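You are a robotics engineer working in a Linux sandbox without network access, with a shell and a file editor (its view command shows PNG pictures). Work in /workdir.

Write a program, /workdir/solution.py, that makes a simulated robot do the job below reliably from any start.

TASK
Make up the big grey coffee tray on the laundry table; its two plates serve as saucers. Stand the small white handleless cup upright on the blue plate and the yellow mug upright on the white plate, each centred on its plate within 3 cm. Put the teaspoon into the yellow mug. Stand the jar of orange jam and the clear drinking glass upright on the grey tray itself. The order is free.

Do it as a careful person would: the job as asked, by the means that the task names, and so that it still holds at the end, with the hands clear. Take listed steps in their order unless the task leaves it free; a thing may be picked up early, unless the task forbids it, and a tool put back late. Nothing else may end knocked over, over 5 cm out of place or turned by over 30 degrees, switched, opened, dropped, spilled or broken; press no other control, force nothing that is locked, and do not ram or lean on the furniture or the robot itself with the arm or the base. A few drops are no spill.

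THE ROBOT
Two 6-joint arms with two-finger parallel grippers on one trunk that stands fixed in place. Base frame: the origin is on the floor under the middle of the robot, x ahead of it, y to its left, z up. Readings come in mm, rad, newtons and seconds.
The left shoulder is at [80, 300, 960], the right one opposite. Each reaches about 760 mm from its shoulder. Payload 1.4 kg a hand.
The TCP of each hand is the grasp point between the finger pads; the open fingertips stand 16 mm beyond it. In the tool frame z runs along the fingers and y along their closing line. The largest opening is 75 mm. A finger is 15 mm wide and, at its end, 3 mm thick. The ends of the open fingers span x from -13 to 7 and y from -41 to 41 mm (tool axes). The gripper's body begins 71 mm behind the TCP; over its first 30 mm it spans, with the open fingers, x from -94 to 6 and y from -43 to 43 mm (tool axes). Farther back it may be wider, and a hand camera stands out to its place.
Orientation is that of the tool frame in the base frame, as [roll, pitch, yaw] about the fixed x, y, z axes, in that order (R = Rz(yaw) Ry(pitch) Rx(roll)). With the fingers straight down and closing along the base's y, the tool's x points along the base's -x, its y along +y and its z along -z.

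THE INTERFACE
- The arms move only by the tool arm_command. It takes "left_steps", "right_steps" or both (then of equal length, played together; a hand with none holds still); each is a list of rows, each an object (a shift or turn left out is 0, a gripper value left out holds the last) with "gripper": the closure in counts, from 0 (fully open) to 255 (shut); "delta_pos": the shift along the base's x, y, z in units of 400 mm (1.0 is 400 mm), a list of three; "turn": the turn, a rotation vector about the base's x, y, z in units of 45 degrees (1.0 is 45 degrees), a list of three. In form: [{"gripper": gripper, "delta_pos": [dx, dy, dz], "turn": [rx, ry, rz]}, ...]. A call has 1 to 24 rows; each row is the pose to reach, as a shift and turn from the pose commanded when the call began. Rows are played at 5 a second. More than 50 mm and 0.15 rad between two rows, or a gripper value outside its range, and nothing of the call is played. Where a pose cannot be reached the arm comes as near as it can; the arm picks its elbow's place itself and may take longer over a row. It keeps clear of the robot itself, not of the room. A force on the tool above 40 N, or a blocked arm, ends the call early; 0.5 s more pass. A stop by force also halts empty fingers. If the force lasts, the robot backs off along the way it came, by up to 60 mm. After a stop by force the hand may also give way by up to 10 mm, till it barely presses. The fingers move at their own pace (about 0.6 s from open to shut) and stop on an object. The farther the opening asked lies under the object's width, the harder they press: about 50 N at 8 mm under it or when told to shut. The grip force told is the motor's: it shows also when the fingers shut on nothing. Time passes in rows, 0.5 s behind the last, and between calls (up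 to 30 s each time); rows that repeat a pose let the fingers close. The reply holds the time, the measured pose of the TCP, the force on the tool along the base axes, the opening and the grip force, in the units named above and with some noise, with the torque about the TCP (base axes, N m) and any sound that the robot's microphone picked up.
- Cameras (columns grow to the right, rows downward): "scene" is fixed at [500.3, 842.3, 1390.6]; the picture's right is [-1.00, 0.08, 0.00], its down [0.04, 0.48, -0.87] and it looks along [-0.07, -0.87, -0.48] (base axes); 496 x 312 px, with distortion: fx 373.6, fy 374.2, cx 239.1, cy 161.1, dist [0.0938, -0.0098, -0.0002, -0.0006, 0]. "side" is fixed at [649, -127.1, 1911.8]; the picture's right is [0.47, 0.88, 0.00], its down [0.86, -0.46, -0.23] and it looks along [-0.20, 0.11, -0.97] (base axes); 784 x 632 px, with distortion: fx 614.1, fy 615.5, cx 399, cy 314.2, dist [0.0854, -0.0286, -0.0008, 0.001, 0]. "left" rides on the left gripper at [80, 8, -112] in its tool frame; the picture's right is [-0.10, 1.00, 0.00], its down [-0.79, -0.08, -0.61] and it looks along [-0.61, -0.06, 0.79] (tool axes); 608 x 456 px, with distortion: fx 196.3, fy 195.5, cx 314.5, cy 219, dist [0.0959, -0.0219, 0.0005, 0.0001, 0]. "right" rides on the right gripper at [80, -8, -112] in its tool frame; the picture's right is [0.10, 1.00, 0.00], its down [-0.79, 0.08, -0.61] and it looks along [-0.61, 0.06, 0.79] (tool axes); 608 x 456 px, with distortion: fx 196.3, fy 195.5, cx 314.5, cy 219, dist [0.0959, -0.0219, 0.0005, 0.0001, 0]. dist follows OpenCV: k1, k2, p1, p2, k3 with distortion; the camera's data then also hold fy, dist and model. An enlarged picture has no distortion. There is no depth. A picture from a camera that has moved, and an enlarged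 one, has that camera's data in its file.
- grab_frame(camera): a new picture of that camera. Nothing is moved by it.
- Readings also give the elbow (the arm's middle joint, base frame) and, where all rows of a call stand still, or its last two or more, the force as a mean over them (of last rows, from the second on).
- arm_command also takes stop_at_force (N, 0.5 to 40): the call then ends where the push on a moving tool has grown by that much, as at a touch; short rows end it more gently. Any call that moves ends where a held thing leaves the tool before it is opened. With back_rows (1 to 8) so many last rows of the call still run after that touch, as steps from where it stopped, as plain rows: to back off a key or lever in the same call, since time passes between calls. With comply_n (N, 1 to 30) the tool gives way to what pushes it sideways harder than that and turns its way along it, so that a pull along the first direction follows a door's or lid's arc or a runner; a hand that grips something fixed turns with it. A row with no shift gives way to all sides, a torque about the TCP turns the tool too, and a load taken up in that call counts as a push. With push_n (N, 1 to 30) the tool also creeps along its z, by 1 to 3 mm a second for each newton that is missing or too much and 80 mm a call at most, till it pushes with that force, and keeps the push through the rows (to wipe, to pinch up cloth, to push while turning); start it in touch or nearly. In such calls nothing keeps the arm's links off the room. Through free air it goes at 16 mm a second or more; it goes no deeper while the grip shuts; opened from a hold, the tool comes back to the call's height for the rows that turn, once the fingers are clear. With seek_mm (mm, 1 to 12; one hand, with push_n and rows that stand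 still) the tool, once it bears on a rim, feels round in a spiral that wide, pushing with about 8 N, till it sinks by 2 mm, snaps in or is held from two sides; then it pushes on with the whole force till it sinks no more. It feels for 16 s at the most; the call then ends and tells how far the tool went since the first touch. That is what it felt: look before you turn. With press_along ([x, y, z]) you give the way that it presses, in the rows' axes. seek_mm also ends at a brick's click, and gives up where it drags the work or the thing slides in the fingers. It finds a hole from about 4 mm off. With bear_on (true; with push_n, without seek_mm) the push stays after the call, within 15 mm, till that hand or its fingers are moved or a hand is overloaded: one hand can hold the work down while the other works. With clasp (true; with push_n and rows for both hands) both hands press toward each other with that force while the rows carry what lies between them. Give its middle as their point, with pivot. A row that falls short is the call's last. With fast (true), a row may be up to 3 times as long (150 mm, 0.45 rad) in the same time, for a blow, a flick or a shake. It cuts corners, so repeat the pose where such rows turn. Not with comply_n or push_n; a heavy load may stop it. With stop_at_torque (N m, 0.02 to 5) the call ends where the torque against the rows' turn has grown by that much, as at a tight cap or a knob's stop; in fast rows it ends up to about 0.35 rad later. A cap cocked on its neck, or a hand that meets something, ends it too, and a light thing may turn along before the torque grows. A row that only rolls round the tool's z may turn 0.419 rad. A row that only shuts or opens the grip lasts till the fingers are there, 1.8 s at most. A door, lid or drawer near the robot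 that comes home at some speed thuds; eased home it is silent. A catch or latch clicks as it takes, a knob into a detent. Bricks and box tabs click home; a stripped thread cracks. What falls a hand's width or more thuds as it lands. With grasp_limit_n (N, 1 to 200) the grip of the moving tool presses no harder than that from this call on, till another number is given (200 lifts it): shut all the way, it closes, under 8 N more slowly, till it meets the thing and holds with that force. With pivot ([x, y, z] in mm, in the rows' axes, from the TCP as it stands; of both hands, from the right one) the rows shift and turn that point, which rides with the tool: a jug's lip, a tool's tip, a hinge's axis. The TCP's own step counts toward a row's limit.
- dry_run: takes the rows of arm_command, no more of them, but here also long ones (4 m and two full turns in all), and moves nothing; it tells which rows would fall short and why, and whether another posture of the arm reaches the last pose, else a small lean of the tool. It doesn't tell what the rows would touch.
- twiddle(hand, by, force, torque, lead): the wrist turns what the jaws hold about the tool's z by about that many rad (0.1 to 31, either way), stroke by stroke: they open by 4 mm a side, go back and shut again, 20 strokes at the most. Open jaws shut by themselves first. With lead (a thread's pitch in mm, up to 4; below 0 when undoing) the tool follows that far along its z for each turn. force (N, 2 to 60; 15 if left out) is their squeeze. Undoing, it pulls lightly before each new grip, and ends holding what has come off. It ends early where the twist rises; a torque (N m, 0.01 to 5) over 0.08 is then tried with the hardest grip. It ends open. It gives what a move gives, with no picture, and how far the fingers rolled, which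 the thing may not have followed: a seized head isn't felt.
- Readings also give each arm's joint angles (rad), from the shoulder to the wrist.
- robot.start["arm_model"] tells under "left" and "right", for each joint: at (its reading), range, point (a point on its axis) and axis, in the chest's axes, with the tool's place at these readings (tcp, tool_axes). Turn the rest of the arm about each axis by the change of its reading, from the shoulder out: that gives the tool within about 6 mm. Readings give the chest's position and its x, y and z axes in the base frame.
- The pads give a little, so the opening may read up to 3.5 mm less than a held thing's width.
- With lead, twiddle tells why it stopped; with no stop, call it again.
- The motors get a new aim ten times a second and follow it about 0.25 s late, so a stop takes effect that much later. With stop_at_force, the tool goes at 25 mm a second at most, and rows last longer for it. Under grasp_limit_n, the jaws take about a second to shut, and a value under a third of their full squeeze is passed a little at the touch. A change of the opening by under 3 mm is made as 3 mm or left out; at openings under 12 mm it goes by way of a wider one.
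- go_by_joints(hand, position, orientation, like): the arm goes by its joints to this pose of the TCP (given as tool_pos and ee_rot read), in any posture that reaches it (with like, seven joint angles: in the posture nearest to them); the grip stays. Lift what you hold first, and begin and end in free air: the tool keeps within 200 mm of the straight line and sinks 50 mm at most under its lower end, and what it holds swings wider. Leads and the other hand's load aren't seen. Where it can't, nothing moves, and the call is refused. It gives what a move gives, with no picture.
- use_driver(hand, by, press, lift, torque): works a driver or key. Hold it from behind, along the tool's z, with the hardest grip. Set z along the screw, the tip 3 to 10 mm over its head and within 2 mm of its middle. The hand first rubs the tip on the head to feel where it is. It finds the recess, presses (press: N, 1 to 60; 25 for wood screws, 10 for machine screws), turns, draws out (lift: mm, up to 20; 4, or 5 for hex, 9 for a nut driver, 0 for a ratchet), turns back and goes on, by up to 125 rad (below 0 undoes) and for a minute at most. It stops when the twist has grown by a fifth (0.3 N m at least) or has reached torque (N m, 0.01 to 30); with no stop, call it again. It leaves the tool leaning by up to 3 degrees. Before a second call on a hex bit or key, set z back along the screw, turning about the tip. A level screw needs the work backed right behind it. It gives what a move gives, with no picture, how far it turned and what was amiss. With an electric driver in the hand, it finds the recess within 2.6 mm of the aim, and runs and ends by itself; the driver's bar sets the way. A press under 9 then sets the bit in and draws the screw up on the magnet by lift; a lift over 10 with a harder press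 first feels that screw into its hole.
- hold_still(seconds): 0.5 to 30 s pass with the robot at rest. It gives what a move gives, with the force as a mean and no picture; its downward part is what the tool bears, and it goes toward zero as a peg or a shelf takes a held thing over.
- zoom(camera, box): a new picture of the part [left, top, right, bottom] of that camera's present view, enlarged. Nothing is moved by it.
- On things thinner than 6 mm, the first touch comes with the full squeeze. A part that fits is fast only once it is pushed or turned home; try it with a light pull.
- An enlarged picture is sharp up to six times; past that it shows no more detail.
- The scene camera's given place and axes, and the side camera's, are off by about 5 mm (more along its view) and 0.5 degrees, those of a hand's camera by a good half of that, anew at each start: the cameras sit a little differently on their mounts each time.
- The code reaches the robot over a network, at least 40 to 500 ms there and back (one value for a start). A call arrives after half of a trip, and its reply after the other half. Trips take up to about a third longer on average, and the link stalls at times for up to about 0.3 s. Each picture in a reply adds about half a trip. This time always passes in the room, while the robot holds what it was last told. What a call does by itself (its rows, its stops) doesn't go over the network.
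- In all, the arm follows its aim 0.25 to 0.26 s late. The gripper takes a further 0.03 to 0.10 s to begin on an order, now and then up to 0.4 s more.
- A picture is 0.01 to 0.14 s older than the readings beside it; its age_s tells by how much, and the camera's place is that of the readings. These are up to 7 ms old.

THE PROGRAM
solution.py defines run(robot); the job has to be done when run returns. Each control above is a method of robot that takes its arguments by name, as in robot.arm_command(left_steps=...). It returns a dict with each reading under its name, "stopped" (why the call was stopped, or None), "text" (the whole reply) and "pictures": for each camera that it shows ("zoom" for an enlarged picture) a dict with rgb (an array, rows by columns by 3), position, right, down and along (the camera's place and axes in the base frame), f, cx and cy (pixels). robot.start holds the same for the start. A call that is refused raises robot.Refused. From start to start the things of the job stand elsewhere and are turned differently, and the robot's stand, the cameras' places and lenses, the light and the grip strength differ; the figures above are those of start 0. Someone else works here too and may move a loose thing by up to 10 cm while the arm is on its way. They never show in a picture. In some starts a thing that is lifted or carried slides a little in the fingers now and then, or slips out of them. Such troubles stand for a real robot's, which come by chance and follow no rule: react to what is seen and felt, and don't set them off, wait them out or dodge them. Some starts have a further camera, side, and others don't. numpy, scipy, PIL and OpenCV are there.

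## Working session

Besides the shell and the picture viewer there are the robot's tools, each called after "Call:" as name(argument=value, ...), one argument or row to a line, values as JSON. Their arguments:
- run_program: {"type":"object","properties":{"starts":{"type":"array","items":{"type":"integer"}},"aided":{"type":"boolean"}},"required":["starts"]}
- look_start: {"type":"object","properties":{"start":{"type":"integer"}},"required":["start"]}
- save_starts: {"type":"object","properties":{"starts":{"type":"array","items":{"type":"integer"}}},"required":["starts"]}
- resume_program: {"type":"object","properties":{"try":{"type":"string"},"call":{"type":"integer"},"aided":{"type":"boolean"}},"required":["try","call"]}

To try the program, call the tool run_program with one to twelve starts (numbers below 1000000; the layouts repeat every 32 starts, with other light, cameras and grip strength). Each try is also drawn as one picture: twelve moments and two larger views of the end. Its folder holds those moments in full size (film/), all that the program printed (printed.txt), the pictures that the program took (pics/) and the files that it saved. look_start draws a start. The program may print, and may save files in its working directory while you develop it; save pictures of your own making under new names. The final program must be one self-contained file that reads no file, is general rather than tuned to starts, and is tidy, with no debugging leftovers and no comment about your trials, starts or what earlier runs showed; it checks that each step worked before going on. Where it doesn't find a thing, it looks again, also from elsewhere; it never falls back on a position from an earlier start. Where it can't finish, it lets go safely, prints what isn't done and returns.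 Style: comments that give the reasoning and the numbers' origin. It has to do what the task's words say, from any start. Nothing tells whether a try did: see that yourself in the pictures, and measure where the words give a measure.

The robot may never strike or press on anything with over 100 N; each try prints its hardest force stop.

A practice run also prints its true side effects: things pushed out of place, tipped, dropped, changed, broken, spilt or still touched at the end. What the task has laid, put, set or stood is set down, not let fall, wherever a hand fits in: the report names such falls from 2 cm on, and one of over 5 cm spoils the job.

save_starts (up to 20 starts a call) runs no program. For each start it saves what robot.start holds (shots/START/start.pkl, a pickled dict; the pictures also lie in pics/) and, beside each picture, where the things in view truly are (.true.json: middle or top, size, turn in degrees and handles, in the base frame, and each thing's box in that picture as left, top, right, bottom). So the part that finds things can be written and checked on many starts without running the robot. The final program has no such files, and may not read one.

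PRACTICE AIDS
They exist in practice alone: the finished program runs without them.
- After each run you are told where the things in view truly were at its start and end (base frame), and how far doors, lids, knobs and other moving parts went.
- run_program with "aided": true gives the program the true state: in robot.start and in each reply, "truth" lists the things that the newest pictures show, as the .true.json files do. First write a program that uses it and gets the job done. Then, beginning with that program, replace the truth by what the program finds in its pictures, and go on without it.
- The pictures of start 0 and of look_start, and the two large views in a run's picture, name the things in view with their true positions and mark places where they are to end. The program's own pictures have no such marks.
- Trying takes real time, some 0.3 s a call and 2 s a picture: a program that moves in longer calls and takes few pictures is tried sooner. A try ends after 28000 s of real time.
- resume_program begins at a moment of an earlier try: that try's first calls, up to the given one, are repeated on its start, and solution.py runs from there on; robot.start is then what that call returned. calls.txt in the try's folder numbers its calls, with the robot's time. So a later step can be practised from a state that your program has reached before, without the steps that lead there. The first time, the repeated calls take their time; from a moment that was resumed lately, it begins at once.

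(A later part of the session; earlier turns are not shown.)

View /workdir/runs/027_start20014/film.png

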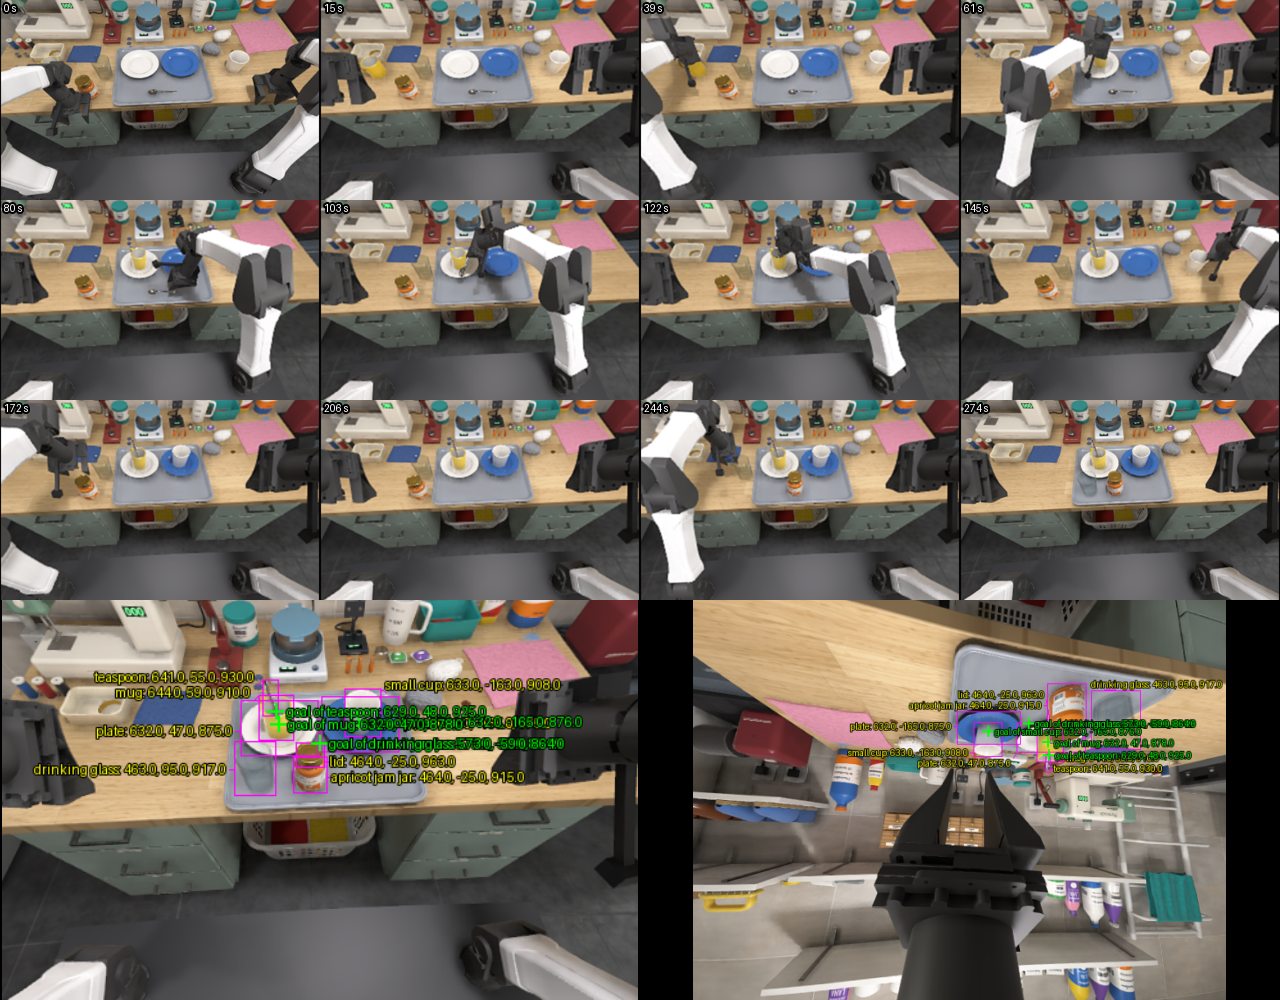

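Call:
run_program(
  starts=[20015,20016,20017,20018,20019,20020,20021,20022,20023],
  aided=false,
)

```text
start 20015: the program ran to its end; ended at 224 s after 197 calls; force stops 0; side effects: none; picture: runs/028_start20015/film.png
truly, at the start (base frame, mm): small cup middle [600.0, -368.0, 899.0], turned -109.0 degrees; plate middle [625.0, -151.0, 875.0], turned 90.0 degrees; mug middle [513.0, 458.0, 901.0], turned 90.0 degrees; plate middle [625.0, 61.0, 875.0], turned 90.0 degrees; teaspoon middle [445.0, -45.0, 871.0], turned 90.0 degrees; apricot jam jar middle [413.0, 277.0, 911.0], turned 15.0 degrees; drip tray top [565.0, -45.0, 864.0], turned 90.0 degrees; drinking glass middle [561.0, 254.0, 913.0], turned -80.0 degrees; lid middle [413.0, 277.0, 959.0], turned 15.0 degrees; brass bangle middle [720.0, 495.0, 870.0], turned 90.0 degrees; thread drawer middle [623.0, 540.0, 668.0], slid to 0.0 (shut 0.0, open 368.0); notions tray middle [720.0, 520.0, 880.0], turned -90.0 degrees; denim patch middle [733.0, 352.0, 861.0], its own corners [[673.0, 438.0, 862.0], [662.0, 280.0, 862.0], [789.0, 268.0, 863.0], [800.0, 426.0, 861.0]], 100% lying open; drip tray middle [565.0, -45.0, 869.0], turned 90.0 degrees; rolled sports sock pair middle [712.0, -347.0, 883.0]; steel bobbin middle [720.0, 640.0, 869.0], turned -90.0 degrees
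truly, at the end (base frame, mm): small cup middle [626.0, -150.0, 908.0], turned -81.0 degrees; plate middle [625.0, -151.0, 875.0], turned 90.0 degrees; mug middle [643.0, 73.0, 910.0], turned 47.0 degrees; plate middle [626.0, 61.0, 875.0], turned 90.0 degrees; teaspoon middle [641.0, 68.0, 930.0], turned -150.0 degrees; apricot jam jar middle [456.0, -8.0, 915.0], turned -20.0 degrees; drip tray top [565.0, -45.0, 864.0], turned 90.0 degrees; drinking glass middle [457.0, 110.0, 917.0], turned -106.0 degrees; lid middle [456.0, -8.0, 963.0], turned -20.0 degrees
truly, parts that move: thread drawer slides from 0 (shut) to 368 (open) mm: 0 at the start, 0 to 0 on the way, 0 at the end; bobbin winder slider slides from 0 (shut) to 30 (open) mm: 0 at the start, 0 to 0 on the way, 0 at the end; ultrasonic start button slides from 0 (shut) to 4 (open) mm: -0 at the start, -0 to -0 on the way, -0 at the end; button press lever turns from -55 (shut) to 0 (open) degrees: -55 at the start, -55 to -55 on the way, -55 at the end; ultrasonic cleaner lid turns from 0 (shut) to 100 (open) degrees: -0 at the start, -0 to -0 on the way, -0 at the end
The tray is made up.

start 20016: the program ran to its end; ended at 242 s after 207 calls; force stops 0; side effects: none; picture: runs/028_start20016/film.png
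truly, at the start (base frame, mm): small cup middle [433.0, -432.0, 899.0], turned -51.0 degrees; plate middle [580.0, -216.0, 875.0], turned 90.0 degrees; mug middle [503.0, 416.0, 901.0], turned 90.0 degrees; plate middle [580.0, -4.0, 875.0], turned 90.0 degrees; teaspoon middle [400.0, -110.0, 871.0], turned 90.0 degrees; apricot jam jar middle [362.0, 193.0, 911.0], turned 87.0 degrees; drip tray top [520.0, -110.0, 864.0], turned 90.0 degrees; drinking glass middle [505.0, 185.0, 913.0], turned 153.0 degrees; lid middle [362.0, 193.0, 959.0], turned 87.0 degrees; denim patch middle [683.0, 302.0, 861.0], its own corners [[623.0, 388.0, 862.0], [612.0, 230.0, 862.0], [739.0, 218.0, 863.0], [750.0, 376.0, 861.0]], 100% lying open; coin middle [650.0, -520.0, 861.0], turned 90.0 degrees; brass bangle middle [670.0, 445.0, 870.0], turned 90.0 degrees; rolled sports sock pair middle [662.0, -397.0, 883.0]; thread drawer middle [573.0, 490.0, 668.0], slid to 0.0 (shut 0.0, open 368.0); notions tray middle [670.0, 470.0, 880.0], turned -90.0 degrees; peg drawer middle [573.0, -650.0, 668.0], slid to 0.0 (shut 0.0, open 368.0)
truly, at the end (base frame, mm): small cup middle [582.0, -215.0, 908.0], turned -26.0 degrees; plate middle [581.0, -215.0, 875.0], turned 90.0 degrees; mug middle [597.0, 8.0, 910.0], turned 45.0 degrees; plate middle [581.0, -4.0, 875.0], turned 90.0 degrees; teaspoon middle [603.0, 15.0, 939.0], turned -142.0 degrees; apricot jam jar middle [409.0, -75.0, 915.0], turned 59.0 degrees; drip tray top [522.0, -109.0, 864.0], turned 90.0 degrees; drinking glass middle [416.0, 43.0, 917.0], turned 143.0 degrees; lid middle [409.0, -75.0, 963.0], turned 59.0 degrees; drip tray middle [522.0, -109.0, 869.0], turned 90.0 degrees
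truly, parts that move: thread drawer slides from 0 (shut) to 368 (open) mm: 0 at the start, 0 to 0 on the way, 0 at the end; peg drawer slides from 0 (shut) to 368 (open) mm: 0 at the start, 0 to 0 on the way, 0 at the end; bobbin winder slider slides from 0 (shut) to 30 (open) mm: 0 at the start, 0 to 0 on the way, 0 at the end; ultrasonic start button slides from 0 (shut) to 4 (open) mm: -0 at the start, -0 to -0 on the way, -0 at the end; button press lever turns from -55 (shut) to 0 (open) degrees: -55 at the start, -55 to -55 on the way, -55 at the end; ultrasonic cleaner lid turns from 0 (shut) to 100 (open) degrees: -0 at the start, -0 to -0 on the way, -0 at the end
The tray is made up.

start 20017: the program ran to its end; ended at 191 s after 187 calls; force stops 0; side effects: none; picture: runs/028_start20017/film.png
truly, at the start (base frame, mm): small cup middle [564.0, -394.0, 899.0], turned -51.0 degrees; plate middle [630.0, -166.0, 875.0], turned 90.0 degrees; mug middle [567.0, 352.0, 901.0], turned 90.0 degrees; plate middle [630.0, 46.0, 875.0], turned 90.0 degrees; teaspoon middle [450.0, -60.0, 871.0], turned 90.0 degrees; apricot jam jar middle [446.0, 341.0, 911.0], turned 99.0 degrees; drip tray top [570.0, -60.0, 864.0], turned 90.0 degrees; drinking glass middle [570.0, 220.0, 913.0], turned 90.0 degrees; lid middle [446.0, 341.0, 959.0], turned 99.0 degrees; coin middle [700.0, -470.0, 861.0], turned 90.0 degrees; peg drawer middle [623.0, -600.0, 668.0], slid to 0.0 (shut 0.0, open 368.0); rolled sports sock pair middle [712.0, -347.0, 883.0]; denim patch middle [733.0, 352.0, 861.0], its own corners [[673.0, 438.0, 862.0], [662.0, 280.0, 862.0], [789.0, 268.0, 863.0], [800.0, 426.0, 861.0]], 100% lying open; drip tray middle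 [570.0, -60.0, 869.0], turned 90.0 degrees
truly, at the end (base frame, mm): small cup middle [629.0, -165.0, 908.0], turned -54.0 degrees; plate middle [631.0, -166.0, 875.0], turned 90.0 degrees; mug middle [626.0, 65.0, 910.0], turned 113.0 degrees; plate middle [631.0, 46.0, 875.0], turned 90.0 degrees; teaspoon middle [654.0, 62.0, 937.0], turned -155.0 degrees; apricot jam jar middle [463.0, -25.0, 915.0], turned 52.0 degrees; drip tray top [571.0, -59.0, 864.0], turned 90.0 degrees; drinking glass middle [462.0, 95.0, 917.0], turned 77.0 degrees; lid middle [463.0, -25.0, 963.0], turned 52.0 degrees
truly, parts that move: peg drawer slides from 0 (shut) to 368 (open) mm: 0 at the start, 0 to 0 on the way, 0 at the end; button press lever turns from -55 (shut) to 0 (open) degrees: -55 at the start, -55 to -55 on the way, -55 at the end; bobbin winder slider slides from 0 (shut) to 30 (open) mm: 0 at the start, 0 to 0 on the way, 0 at the end; thread drawer slides from 0 (shut) to 368 (open) mm: 0 at the start, 0 to 0 on the way, 0 at the end; ultrasonic start button slides from 0 (shut) to 4 (open) mm: -0 at the start, -0 to -0 on the way, -0 at the end; ultrasonic cleaner lid turns from 0 (shut) to 100 (open) degrees: -0 at the start, -0 to -0 on the way, -0 at the end
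The tray is made up.

start 20018: the program ran to its end; ended at 251 s after 203 calls; force stops 0; side effects: none; picture: runs/028_start20018/film.png
truly, at the start (base frame, mm): small cup middle [539.0, -422.0, 899.0], turned -164.0 degrees; plate middle [580.0, -216.0, 875.0], turned 90.0 degrees; mug middle [466.0, 435.0, 901.0], turned 90.0 degrees; plate middle [580.0, -4.0, 875.0], turned 90.0 degrees; teaspoon middle [400.0, -110.0, 871.0], turned 90.0 degrees; apricot jam jar middle [372.0, 286.0, 911.0], turned -139.0 degrees; drip tray top [520.0, -110.0, 864.0], turned 90.0 degrees; drinking glass middle [497.0, 179.0, 913.0], turned -168.0 degrees; lid middle [372.0, 286.0, 959.0], turned -139.0 degrees; denim patch middle [683.0, 302.0, 861.0], its own corners [[623.0, 388.0, 862.0], [612.0, 230.0, 862.0], [739.0, 218.0, 863.0], [750.0, 376.0, 861.0]], 100% lying open; brass bangle middle [670.0, 445.0, 870.0], turned 90.0 degrees; notions tray middle [670.0, 470.0, 880.0], turned -90.0 degrees; coin middle [650.0, -520.0, 861.0], turned 90.0 degrees; rolled sports sock pair middle [662.0, -397.0, 883.0]; steel bobbin middle [670.0, 590.0, 869.0], turned -90.0 degrees; button blank middle [720.0, 50.0, 862.0], turned 90.0 degrees
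truly, at the end (base frame, mm): small cup middle [583.0, -216.0, 908.0], turned -147.0 degrees; plate middle [581.0, -216.0, 875.0], turned 90.0 degrees; mug middle [600.0, 3.0, 910.0], turned 22.0 degrees; plate middle [581.0, -4.0, 875.0], turned 90.0 degrees; teaspoon middle [607.0, 10.0, 939.0], turned -159.0 degrees; apricot jam jar middle [411.0, -74.0, 915.0], turned -178.0 degrees; drip tray top [521.0, -109.0, 864.0], turned 90.0 degrees; drinking glass middle [413.0, 45.0, 917.0], turned 170.0 degrees; lid middle [411.0, -74.0, 963.0], turned -178.0 degrees; drip tray middle [521.0, -109.0, 869.0], turned 90.0 degrees
truly, parts that move: bobbin winder slider slides from 0 (shut) to 30 (open) mm: 0 at the start, 0 to 0 on the way, 0 at the end; button press lever turns from -55 (shut) to 0 (open) degrees: -55 at the start, -55 to -55 on the way, -55 at the end; thread drawer slides from 0 (shut) to 368 (open) mm: 0 at the start, 0 to 0 on the way, 0 at the end; ultrasonic start button slides from 0 (shut) to 4 (open) mm: -0 at the start, -0 to -0 on the way, -0 at the end; ultrasonic cleaner lid turns from 0 (shut) to 100 (open) degrees: -0 at the start, -0 to -0 on the way, -0 at the end
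The tray is made up.

start 20019: the program ran to its end; ended at 219 s after 207 calls; force stops 0; side effects: none; picture: runs/028_start20019/film.png
truly, at the start (base frame, mm): small cup middle [531.0, -416.0, 899.0], turned 103.0 degrees; plate middle [630.0, -166.0, 875.0], turned 90.0 degrees; mug middle [479.0, 429.0, 901.0], turned 90.0 degrees; plate middle [630.0, 46.0, 875.0], turned 90.0 degrees; teaspoon middle [450.0, -60.0, 871.0], turned 90.0 degrees; apricot jam jar middle [464.0, 257.0, 911.0], turned 98.0 degrees; drip tray top [570.0, -60.0, 864.0], turned 90.0 degrees; drinking glass middle [573.0, 237.0, 913.0], turned -65.0 degrees; lid middle [464.0, 257.0, 959.0], turned 98.0 degrees; coin middle [700.0, -470.0, 861.0], turned 90.0 degrees; peg drawer middle [623.0, -600.0, 668.0], slid to 0.0 (shut 0.0, open 368.0); rolled sports sock pair middle [712.0, -347.0, 883.0]; denim patch middle [733.0, 352.0, 861.0], its own corners [[673.0, 438.0, 862.0], [662.0, 280.0, 862.0], [789.0, 268.0, 863.0], [800.0, 426.0, 861.0]], 100% lying open; drip tray middle [570.0, -60.0, 869.0], turned 90.0 degrees
truly, at the end (base frame, mm): small cup middle [634.0, -165.0, 908.0], turned 132.0 degrees; plate middle [630.0, -166.0, 875.0], turned 90.0 degrees; mug middle [650.0, 56.0, 910.0], turned 42.0 degrees; plate middle [631.0, 46.0, 875.0], turned 90.0 degrees; teaspoon middle [648.0, 50.0, 930.0], turned -161.0 degrees; apricot jam jar middle [460.0, -25.0, 915.0], turned 66.0 degrees; drip tray top [571.0, -60.0, 864.0], turned 90.0 degrees; drinking glass middle [460.0, 94.0, 917.0], turned -94.0 degrees; lid middle [460.0, -25.0, 963.0], turned 66.0 degrees
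truly, parts that move: peg drawer slides from 0 (shut) to 368 (open) mm: 0 at the start, 0 to 0 on the way, 0 at the end; thread drawer slides from 0 (shut) to 368 (open) mm: 0 at the start, 0 to 0 on the way, 0 at the end; bobbin winder slider slides from 0 (shut) to 30 (open) mm: 0 at the start, 0 to 0 on the way, 0 at the end; ultrasonic start button slides from 0 (shut) to 4 (open) mm: -0 at the start, -0 to -0 on the way, -0 at the end; button press lever turns from -55 (shut) to 0 (open) degrees: -55 at the start, -55 to -55 on the way, -55 at the end; ultrasonic cleaner lid turns from 0 (shut) to 100 (open) degrees: -0 at the start, -0 to -0 on the way, -0 at the end
The tray is made up.

start 20020: the program ran to its end; ended at 209 s after 184 calls; force stops 0; side effects: none; picture: runs/028_start20020/film.png
truly, at the start (base frame, mm): small cup middle [543.0, -483.0, 899.0], turned 7.0 degrees; plate middle [580.0, -216.0, 875.0], turned 90.0 degrees; mug middle [418.0, 342.0, 901.0], turned 90.0 degrees; plate middle [580.0, -4.0, 875.0], turned 90.0 degrees; teaspoon middle [400.0, -110.0, 871.0], turned 90.0 degrees; apricot jam jar middle [373.0, 188.0, 911.0], turned -154.0 degrees; drip tray top [520.0, -110.0, 864.0], turned 90.0 degrees; drinking glass middle [540.0, 189.0, 913.0], turned 82.0 degrees; lid middle [373.0, 188.0, 959.0], turned -154.0 degrees; denim patch middle [683.0, 302.0, 861.0], its own corners [[623.0, 388.0, 862.0], [612.0, 230.0, 862.0], [739.0, 218.0, 863.0], [750.0, 376.0, 861.0]], 100% lying open; brass bangle middle [670.0, 445.0, 870.0], turned 90.0 degrees; notions tray middle [670.0, 470.0, 880.0], turned -90.0 degrees; coin middle [650.0, -520.0, 861.0], turned 90.0 degrees; steel bobbin middle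 [670.0, 590.0, 869.0], turned -90.0 degrees; button blank middle [720.0, 50.0, 862.0], turned 90.0 degrees; peg drawer middle [573.0, -650.0, 668.0], slid to 0.0 (shut 0.0, open 368.0)
truly, at the end (base frame, mm): small cup middle [581.0, -216.0, 908.0], turned 31.0 degrees; plate middle [581.0, -216.0, 875.0], turned 90.0 degrees; mug middle [591.0, 12.0, 910.0], turned 58.0 degrees; plate middle [581.0, -4.0, 875.0], turned 90.0 degrees; teaspoon middle [593.0, 3.0, 930.0], turned -154.0 degrees; apricot jam jar middle [410.0, -73.0, 915.0], turned 178.0 degrees; drip tray top [521.0, -109.0, 864.0], turned 90.0 degrees; drinking glass middle [412.0, 45.0, 917.0], turned 63.0 degrees; lid middle [410.0, -73.0, 963.0], turned 178.0 degrees; drip tray middle [521.0, -109.0, 869.0], turned 90.0 degrees
truly, parts that move: peg drawer slides from 0 (shut) to 368 (open) mm: 0 at the start, 0 to 0 on the way, 0 at the end; bobbin winder slider slides from 0 (shut) to 30 (open) mm: 0 at the start, 0 to 0 on the way, 0 at the end; button press lever turns from -55 (shut) to 0 (open) degrees: -55 at the start, -55 to -55 on the way, -55 at the end; thread drawer slides from 0 (shut) to 368 (open) mm: 0 at the start, 0 to 0 on the way, 0 at the end; ultrasonic start button slides from 0 (shut) to 4 (open) mm: -0 at the start, -0 to -0 on the way, -0 at the end; ultrasonic cleaner lid turns from 0 (shut) to 100 (open) degrees: -0 at the start, -0 to -0 on the way, -0 at the end
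The tray is made up.

start 20021: the program ran to its end; ended at 215 s after 187 calls; force stops 0; side effects: none; picture: runs/028_start20021/film.png
truly, at the start (base frame, mm): small cup middle [518.0, -375.0, 899.0], turned -116.0 degrees; plate middle [630.0, -166.0, 875.0], turned 90.0 degrees; mug middle [577.0, 447.0, 901.0], turned 90.0 degrees; plate middle [630.0, 46.0, 875.0], turned 90.0 degrees; teaspoon middle [450.0, -60.0, 871.0], turned 90.0 degrees; apricot jam jar middle [473.0, 366.0, 911.0], turned 167.0 degrees; drip tray top [570.0, -60.0, 864.0], turned 90.0 degrees; drinking glass middle [490.0, 259.0, 913.0], turned 79.0 degrees; lid middle [473.0, 366.0, 959.0], turned 167.0 degrees; coin middle [700.0, -470.0, 861.0], turned 90.0 degrees; peg drawer middle [623.0, -600.0, 668.0], slid to 0.0 (shut 0.0, open 368.0); rolled sports sock pair middle [712.0, -347.0, 883.0]; denim patch middle [733.0, 352.0, 861.0], its own corners [[673.0, 438.0, 862.0], [662.0, 280.0, 862.0], [789.0, 268.0, 863.0], [800.0, 426.0, 861.0]], 100% lying open; drip tray middle [570.0, -60.0, 869.0], turned 90.0 degrees
truly, at the end (base frame, mm): small cup middle [633.0, -164.0, 908.0], turned -93.0 degrees; plate middle [631.0, -166.0, 875.0], turned 90.0 degrees; mug middle [628.0, 60.0, 910.0], turned 108.0 degrees; plate middle [631.0, 46.0, 875.0], turned 90.0 degrees; teaspoon middle [645.0, 50.0, 930.0], turned -158.0 degrees; apricot jam jar middle [460.0, -25.0, 915.0], turned 118.0 degrees; drip tray top [571.0, -60.0, 864.0], turned 90.0 degrees; drinking glass middle [461.0, 95.0, 917.0], turned 58.0 degrees; lid middle [460.0, -25.0, 963.0], turned 118.0 degrees
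truly, parts that move: peg drawer slides from 0 (shut) to 368 (open) mm: 0 at the start, 0 to 0 on the way, 0 at the end; bobbin winder slider slides from 0 (shut) to 30 (open) mm: 0 at the start, 0 to 0 on the way, 0 at the end; sewing speed slider slides from 0 (shut) to 30 (open) mm: 0 at the start, 0 to 0 on the way, 0 at the end; thread drawer slides from 0 (shut) to 368 (open) mm: 0 at the start, 0 to 0 on the way, 0 at the end; ultrasonic start button slides from 0 (shut) to 4 (open) mm: -0 at the start, -0 to -0 on the way, -0 at the end; button press lever turns from -55 (shut) to 0 (open) degrees: -55 at the start, -55 to -55 on the way, -55 at the end; ultrasonic cleaner lid turns from 0 (shut) to 100 (open) degrees: -0 at the start, -0 to -0 on the way, -0 at the end
The tray is made up.

start 20022: the program ran to its end; ended at 217 s after 193 calls; force stops 0; side effects: none; picture: runs/028_start20022/film.png
truly, at the start (base frame, mm): small cup middle [604.0, -333.0, 899.0], turned 78.0 degrees; plate middle [630.0, -66.0, 875.0], turned 90.0 degrees; mug middle [589.0, 441.0, 901.0], turned 90.0 degrees; plate middle [630.0, 146.0, 875.0], turned 90.0 degrees; teaspoon middle [450.0, 40.0, 871.0], turned 90.0 degrees; apricot jam jar middle [426.0, 412.0, 911.0], turned 83.0 degrees; drip tray top [570.0, 40.0, 864.0], turned 90.0 degrees; drinking glass middle [602.0, 324.0, 913.0], turned 6.0 degrees; lid middle [426.0, 412.0, 959.0], turned 83.0 degrees; coin middle [700.0, -370.0, 861.0], turned 90.0 degrees; rolled sports sock pair middle [712.0, -247.0, 883.0]; drip tray middle [570.0, 40.0, 869.0], turned 90.0 degrees; peg drawer middle [623.0, -500.0, 668.0], slid to 0.0 (shut 0.0, open 368.0); rolled sports sock pair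 middle [809.0, -327.0, 884.0]
truly, at the end (base frame, mm): small cup middle [631.0, -63.0, 908.0], turned 93.0 degrees; plate middle [631.0, -65.0, 875.0], turned 90.0 degrees; mug middle [647.0, 158.0, 910.0], turned 36.0 degrees; plate middle [631.0, 147.0, 875.0], turned 90.0 degrees; teaspoon middle [608.0, 140.0, 938.0], turned 24.0 degrees; apricot jam jar middle [463.0, 76.0, 915.0], turned 36.0 degrees; drip tray top [571.0, 41.0, 864.0], turned 90.0 degrees; drinking glass middle [464.0, 195.0, 917.0], turned -15.0 degrees; lid middle [463.0, 76.0, 963.0], turned 36.0 degrees
truly, parts that move: peg drawer slides from 0 (shut) to 368 (open) mm: 0 at the start, 0 to 0 on the way, 0 at the end; bobbin winder slider slides from 0 (shut) to 30 (open) mm: 0 at the start, 0 to 0 on the way, 0 at the end; button press lever turns from -55 (shut) to 0 (open) degrees: -55 at the start, -55 to -55 on the way, -55 at the end; thread drawer slides from 0 (shut) to 368 (open) mm: 0 at the start, 0 to 0 on the way, 0 at the end; ultrasonic start button slides from 0 (shut) to 4 (open) mm: -0 at the start, -0 to -0 on the way, -0 at the end; ultrasonic cleaner lid turns from 0 (shut) to 100 (open) degrees: -0 at the start, -0 to -0 on the way, -0 at the end
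The tray is made up.

start 20023: the program ran to its end; ended at 218 s after 222 calls; force stops 0; side effects: none; picture: runs/028_start20023/film.png
truly, at the start (base frame, mm): small cup middle [622.0, -457.0, 899.0], turned -173.0 degrees; plate middle [630.0, -166.0, 875.0], turned 90.0 degrees; mug middle [543.0, 411.0, 901.0], turned 90.0 degrees; plate middle [630.0, 46.0, 875.0], turned 90.0 degrees; teaspoon middle [450.0, -60.0, 871.0], turned 90.0 degrees; apricot jam jar middle [416.0, 271.0, 911.0], turned 2.0 degrees; drip tray top [570.0, -60.0, 864.0], turned 90.0 degrees; drinking glass middle [539.0, 238.0, 913.0], turned -14.0 degrees; lid middle [416.0, 271.0, 959.0], turned 2.0 degrees; brass bangle middle [720.0, 495.0, 870.0], turned 90.0 degrees; thread drawer middle [623.0, 540.0, 668.0], slid to 0.0 (shut 0.0, open 368.0); drip tray middle [570.0, -60.0, 869.0], turned 90.0 degrees; notions tray middle [720.0, 520.0, 880.0], turned -90.0 degrees; denim patch middle [733.0, 352.0, 861.0], its own corners [[673.0, 438.0, 862.0], [662.0, 280.0, 862.0], [789.0, 268.0, 863.0], [800.0, 426.0, 861.0]], 100% lying open; rolled sports sock pair middle [712.0, -347.0, 883.0]; steel bobbin middle [720.0, 640.0, 869.0], turned -90.0 degrees
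truly, at the end (base frame, mm): small cup middle [628.0, -165.0, 908.0], turned -138.0 degrees; plate middle [632.0, -165.0, 875.0], turned 90.0 degrees; mug middle [646.0, 58.0, 910.0], turned 49.0 degrees; plate middle [631.0, 47.0, 875.0], turned 90.0 degrees; teaspoon middle [658.0, 53.0, 938.0], turned -168.0 degrees; apricot jam jar middle [461.0, -24.0, 915.0], turned -30.0 degrees; drip tray top [572.0, -59.0, 864.0], turned 90.0 degrees; drinking glass middle [461.0, 95.0, 917.0], turned -32.0 degrees; lid middle [461.0, -24.0, 963.0], turned -30.0 degrees
truly, parts that move: thread drawer slides from 0 (shut) to 368 (open) mm: 0 at the start, 0 to 0 on the way, 0 at the end; bobbin winder slider slides from 0 (shut) to 30 (open) mm: 0 at the start, 0 to 0 on the way, 0 at the end; button press lever turns from -55 (shut) to 0 (open) degrees: -55 at the start, -55 to -55 on the way, -55 at the end; ultrasonic start button slides from 0 (shut) to 4 (open) mm: -0 at the start, -0 to -0 on the way, -0 at the end; ultrasonic cleaner lid turns from 0 (shut) to 100 (open) degrees: -0 at the start, -0 to -0 on the way, -0 at the end
The tray is made up.
```

```bash
cd /workdir && cmp solution.py bak/final_027.py && echo "solution.py is the tested final build" && grep -n "^import\|^from" solution.py && tail -4 solution.py && grep -h . runs/02[78]_start*/printed.txt | cut -c1-90 | sort | uniq -c
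```

```text
solution.py is the tested final build
9:import functools
10:import itertools
12:import cv2
13:import numpy as np
14:from numpy.linalg import inv, norm
15:from scipy.sparse.csgraph import dijkstra
16:from scipy.spatial.distance import cdist
17:from scipy.spatial.transform import Rotation


def run(robot):
    Job(robot).do()
     17 The tray is made up.
      1 Trouble: the fingers do not hold the jar
      1 Trouble: the left arm stopped: stopped in row 7 (left hand): the held thing left the tool;
```

View /workdir/runs/028_start20022/film.png

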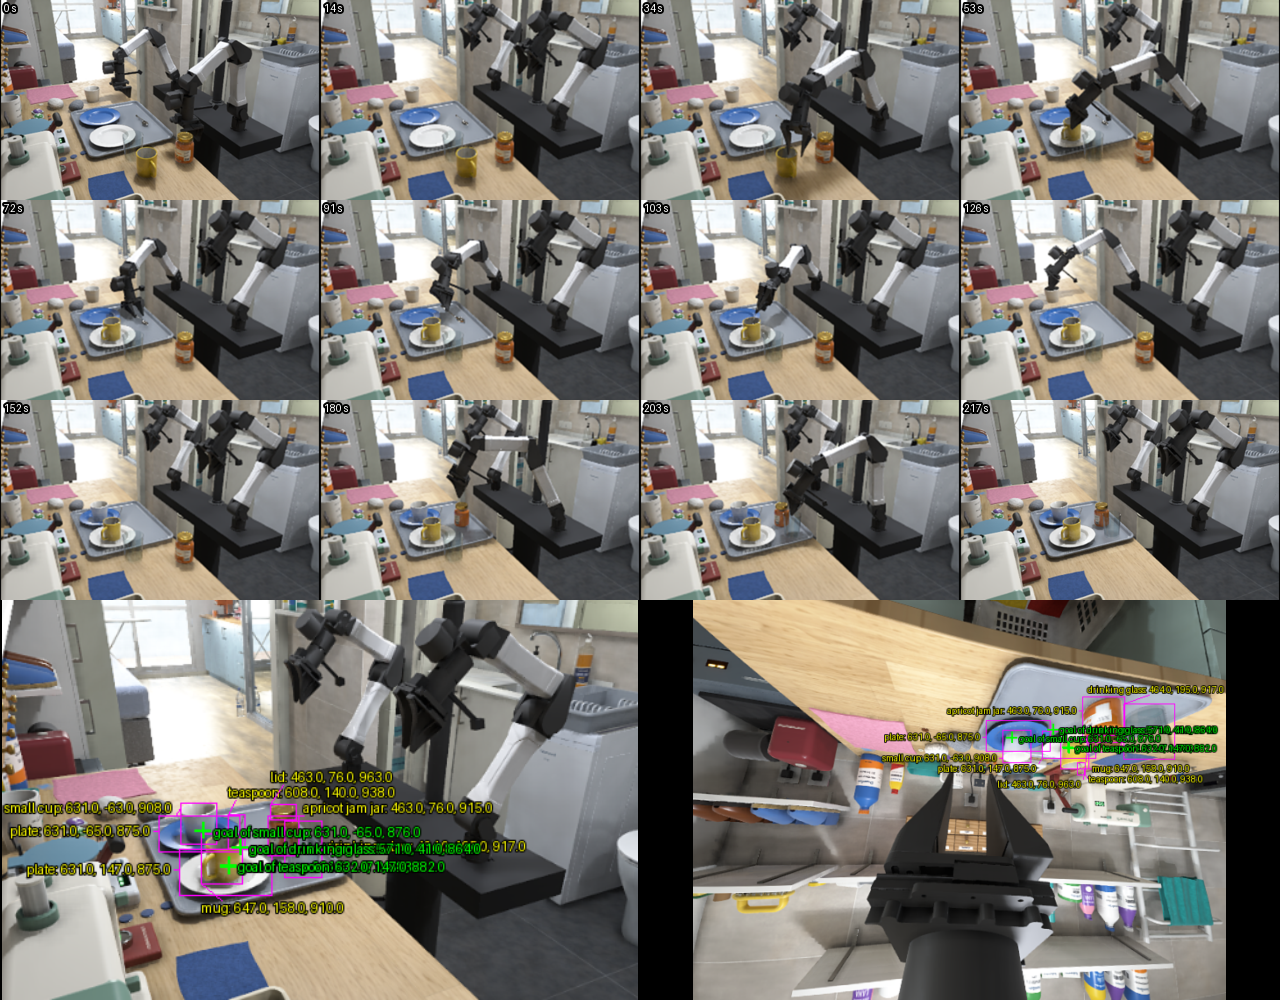

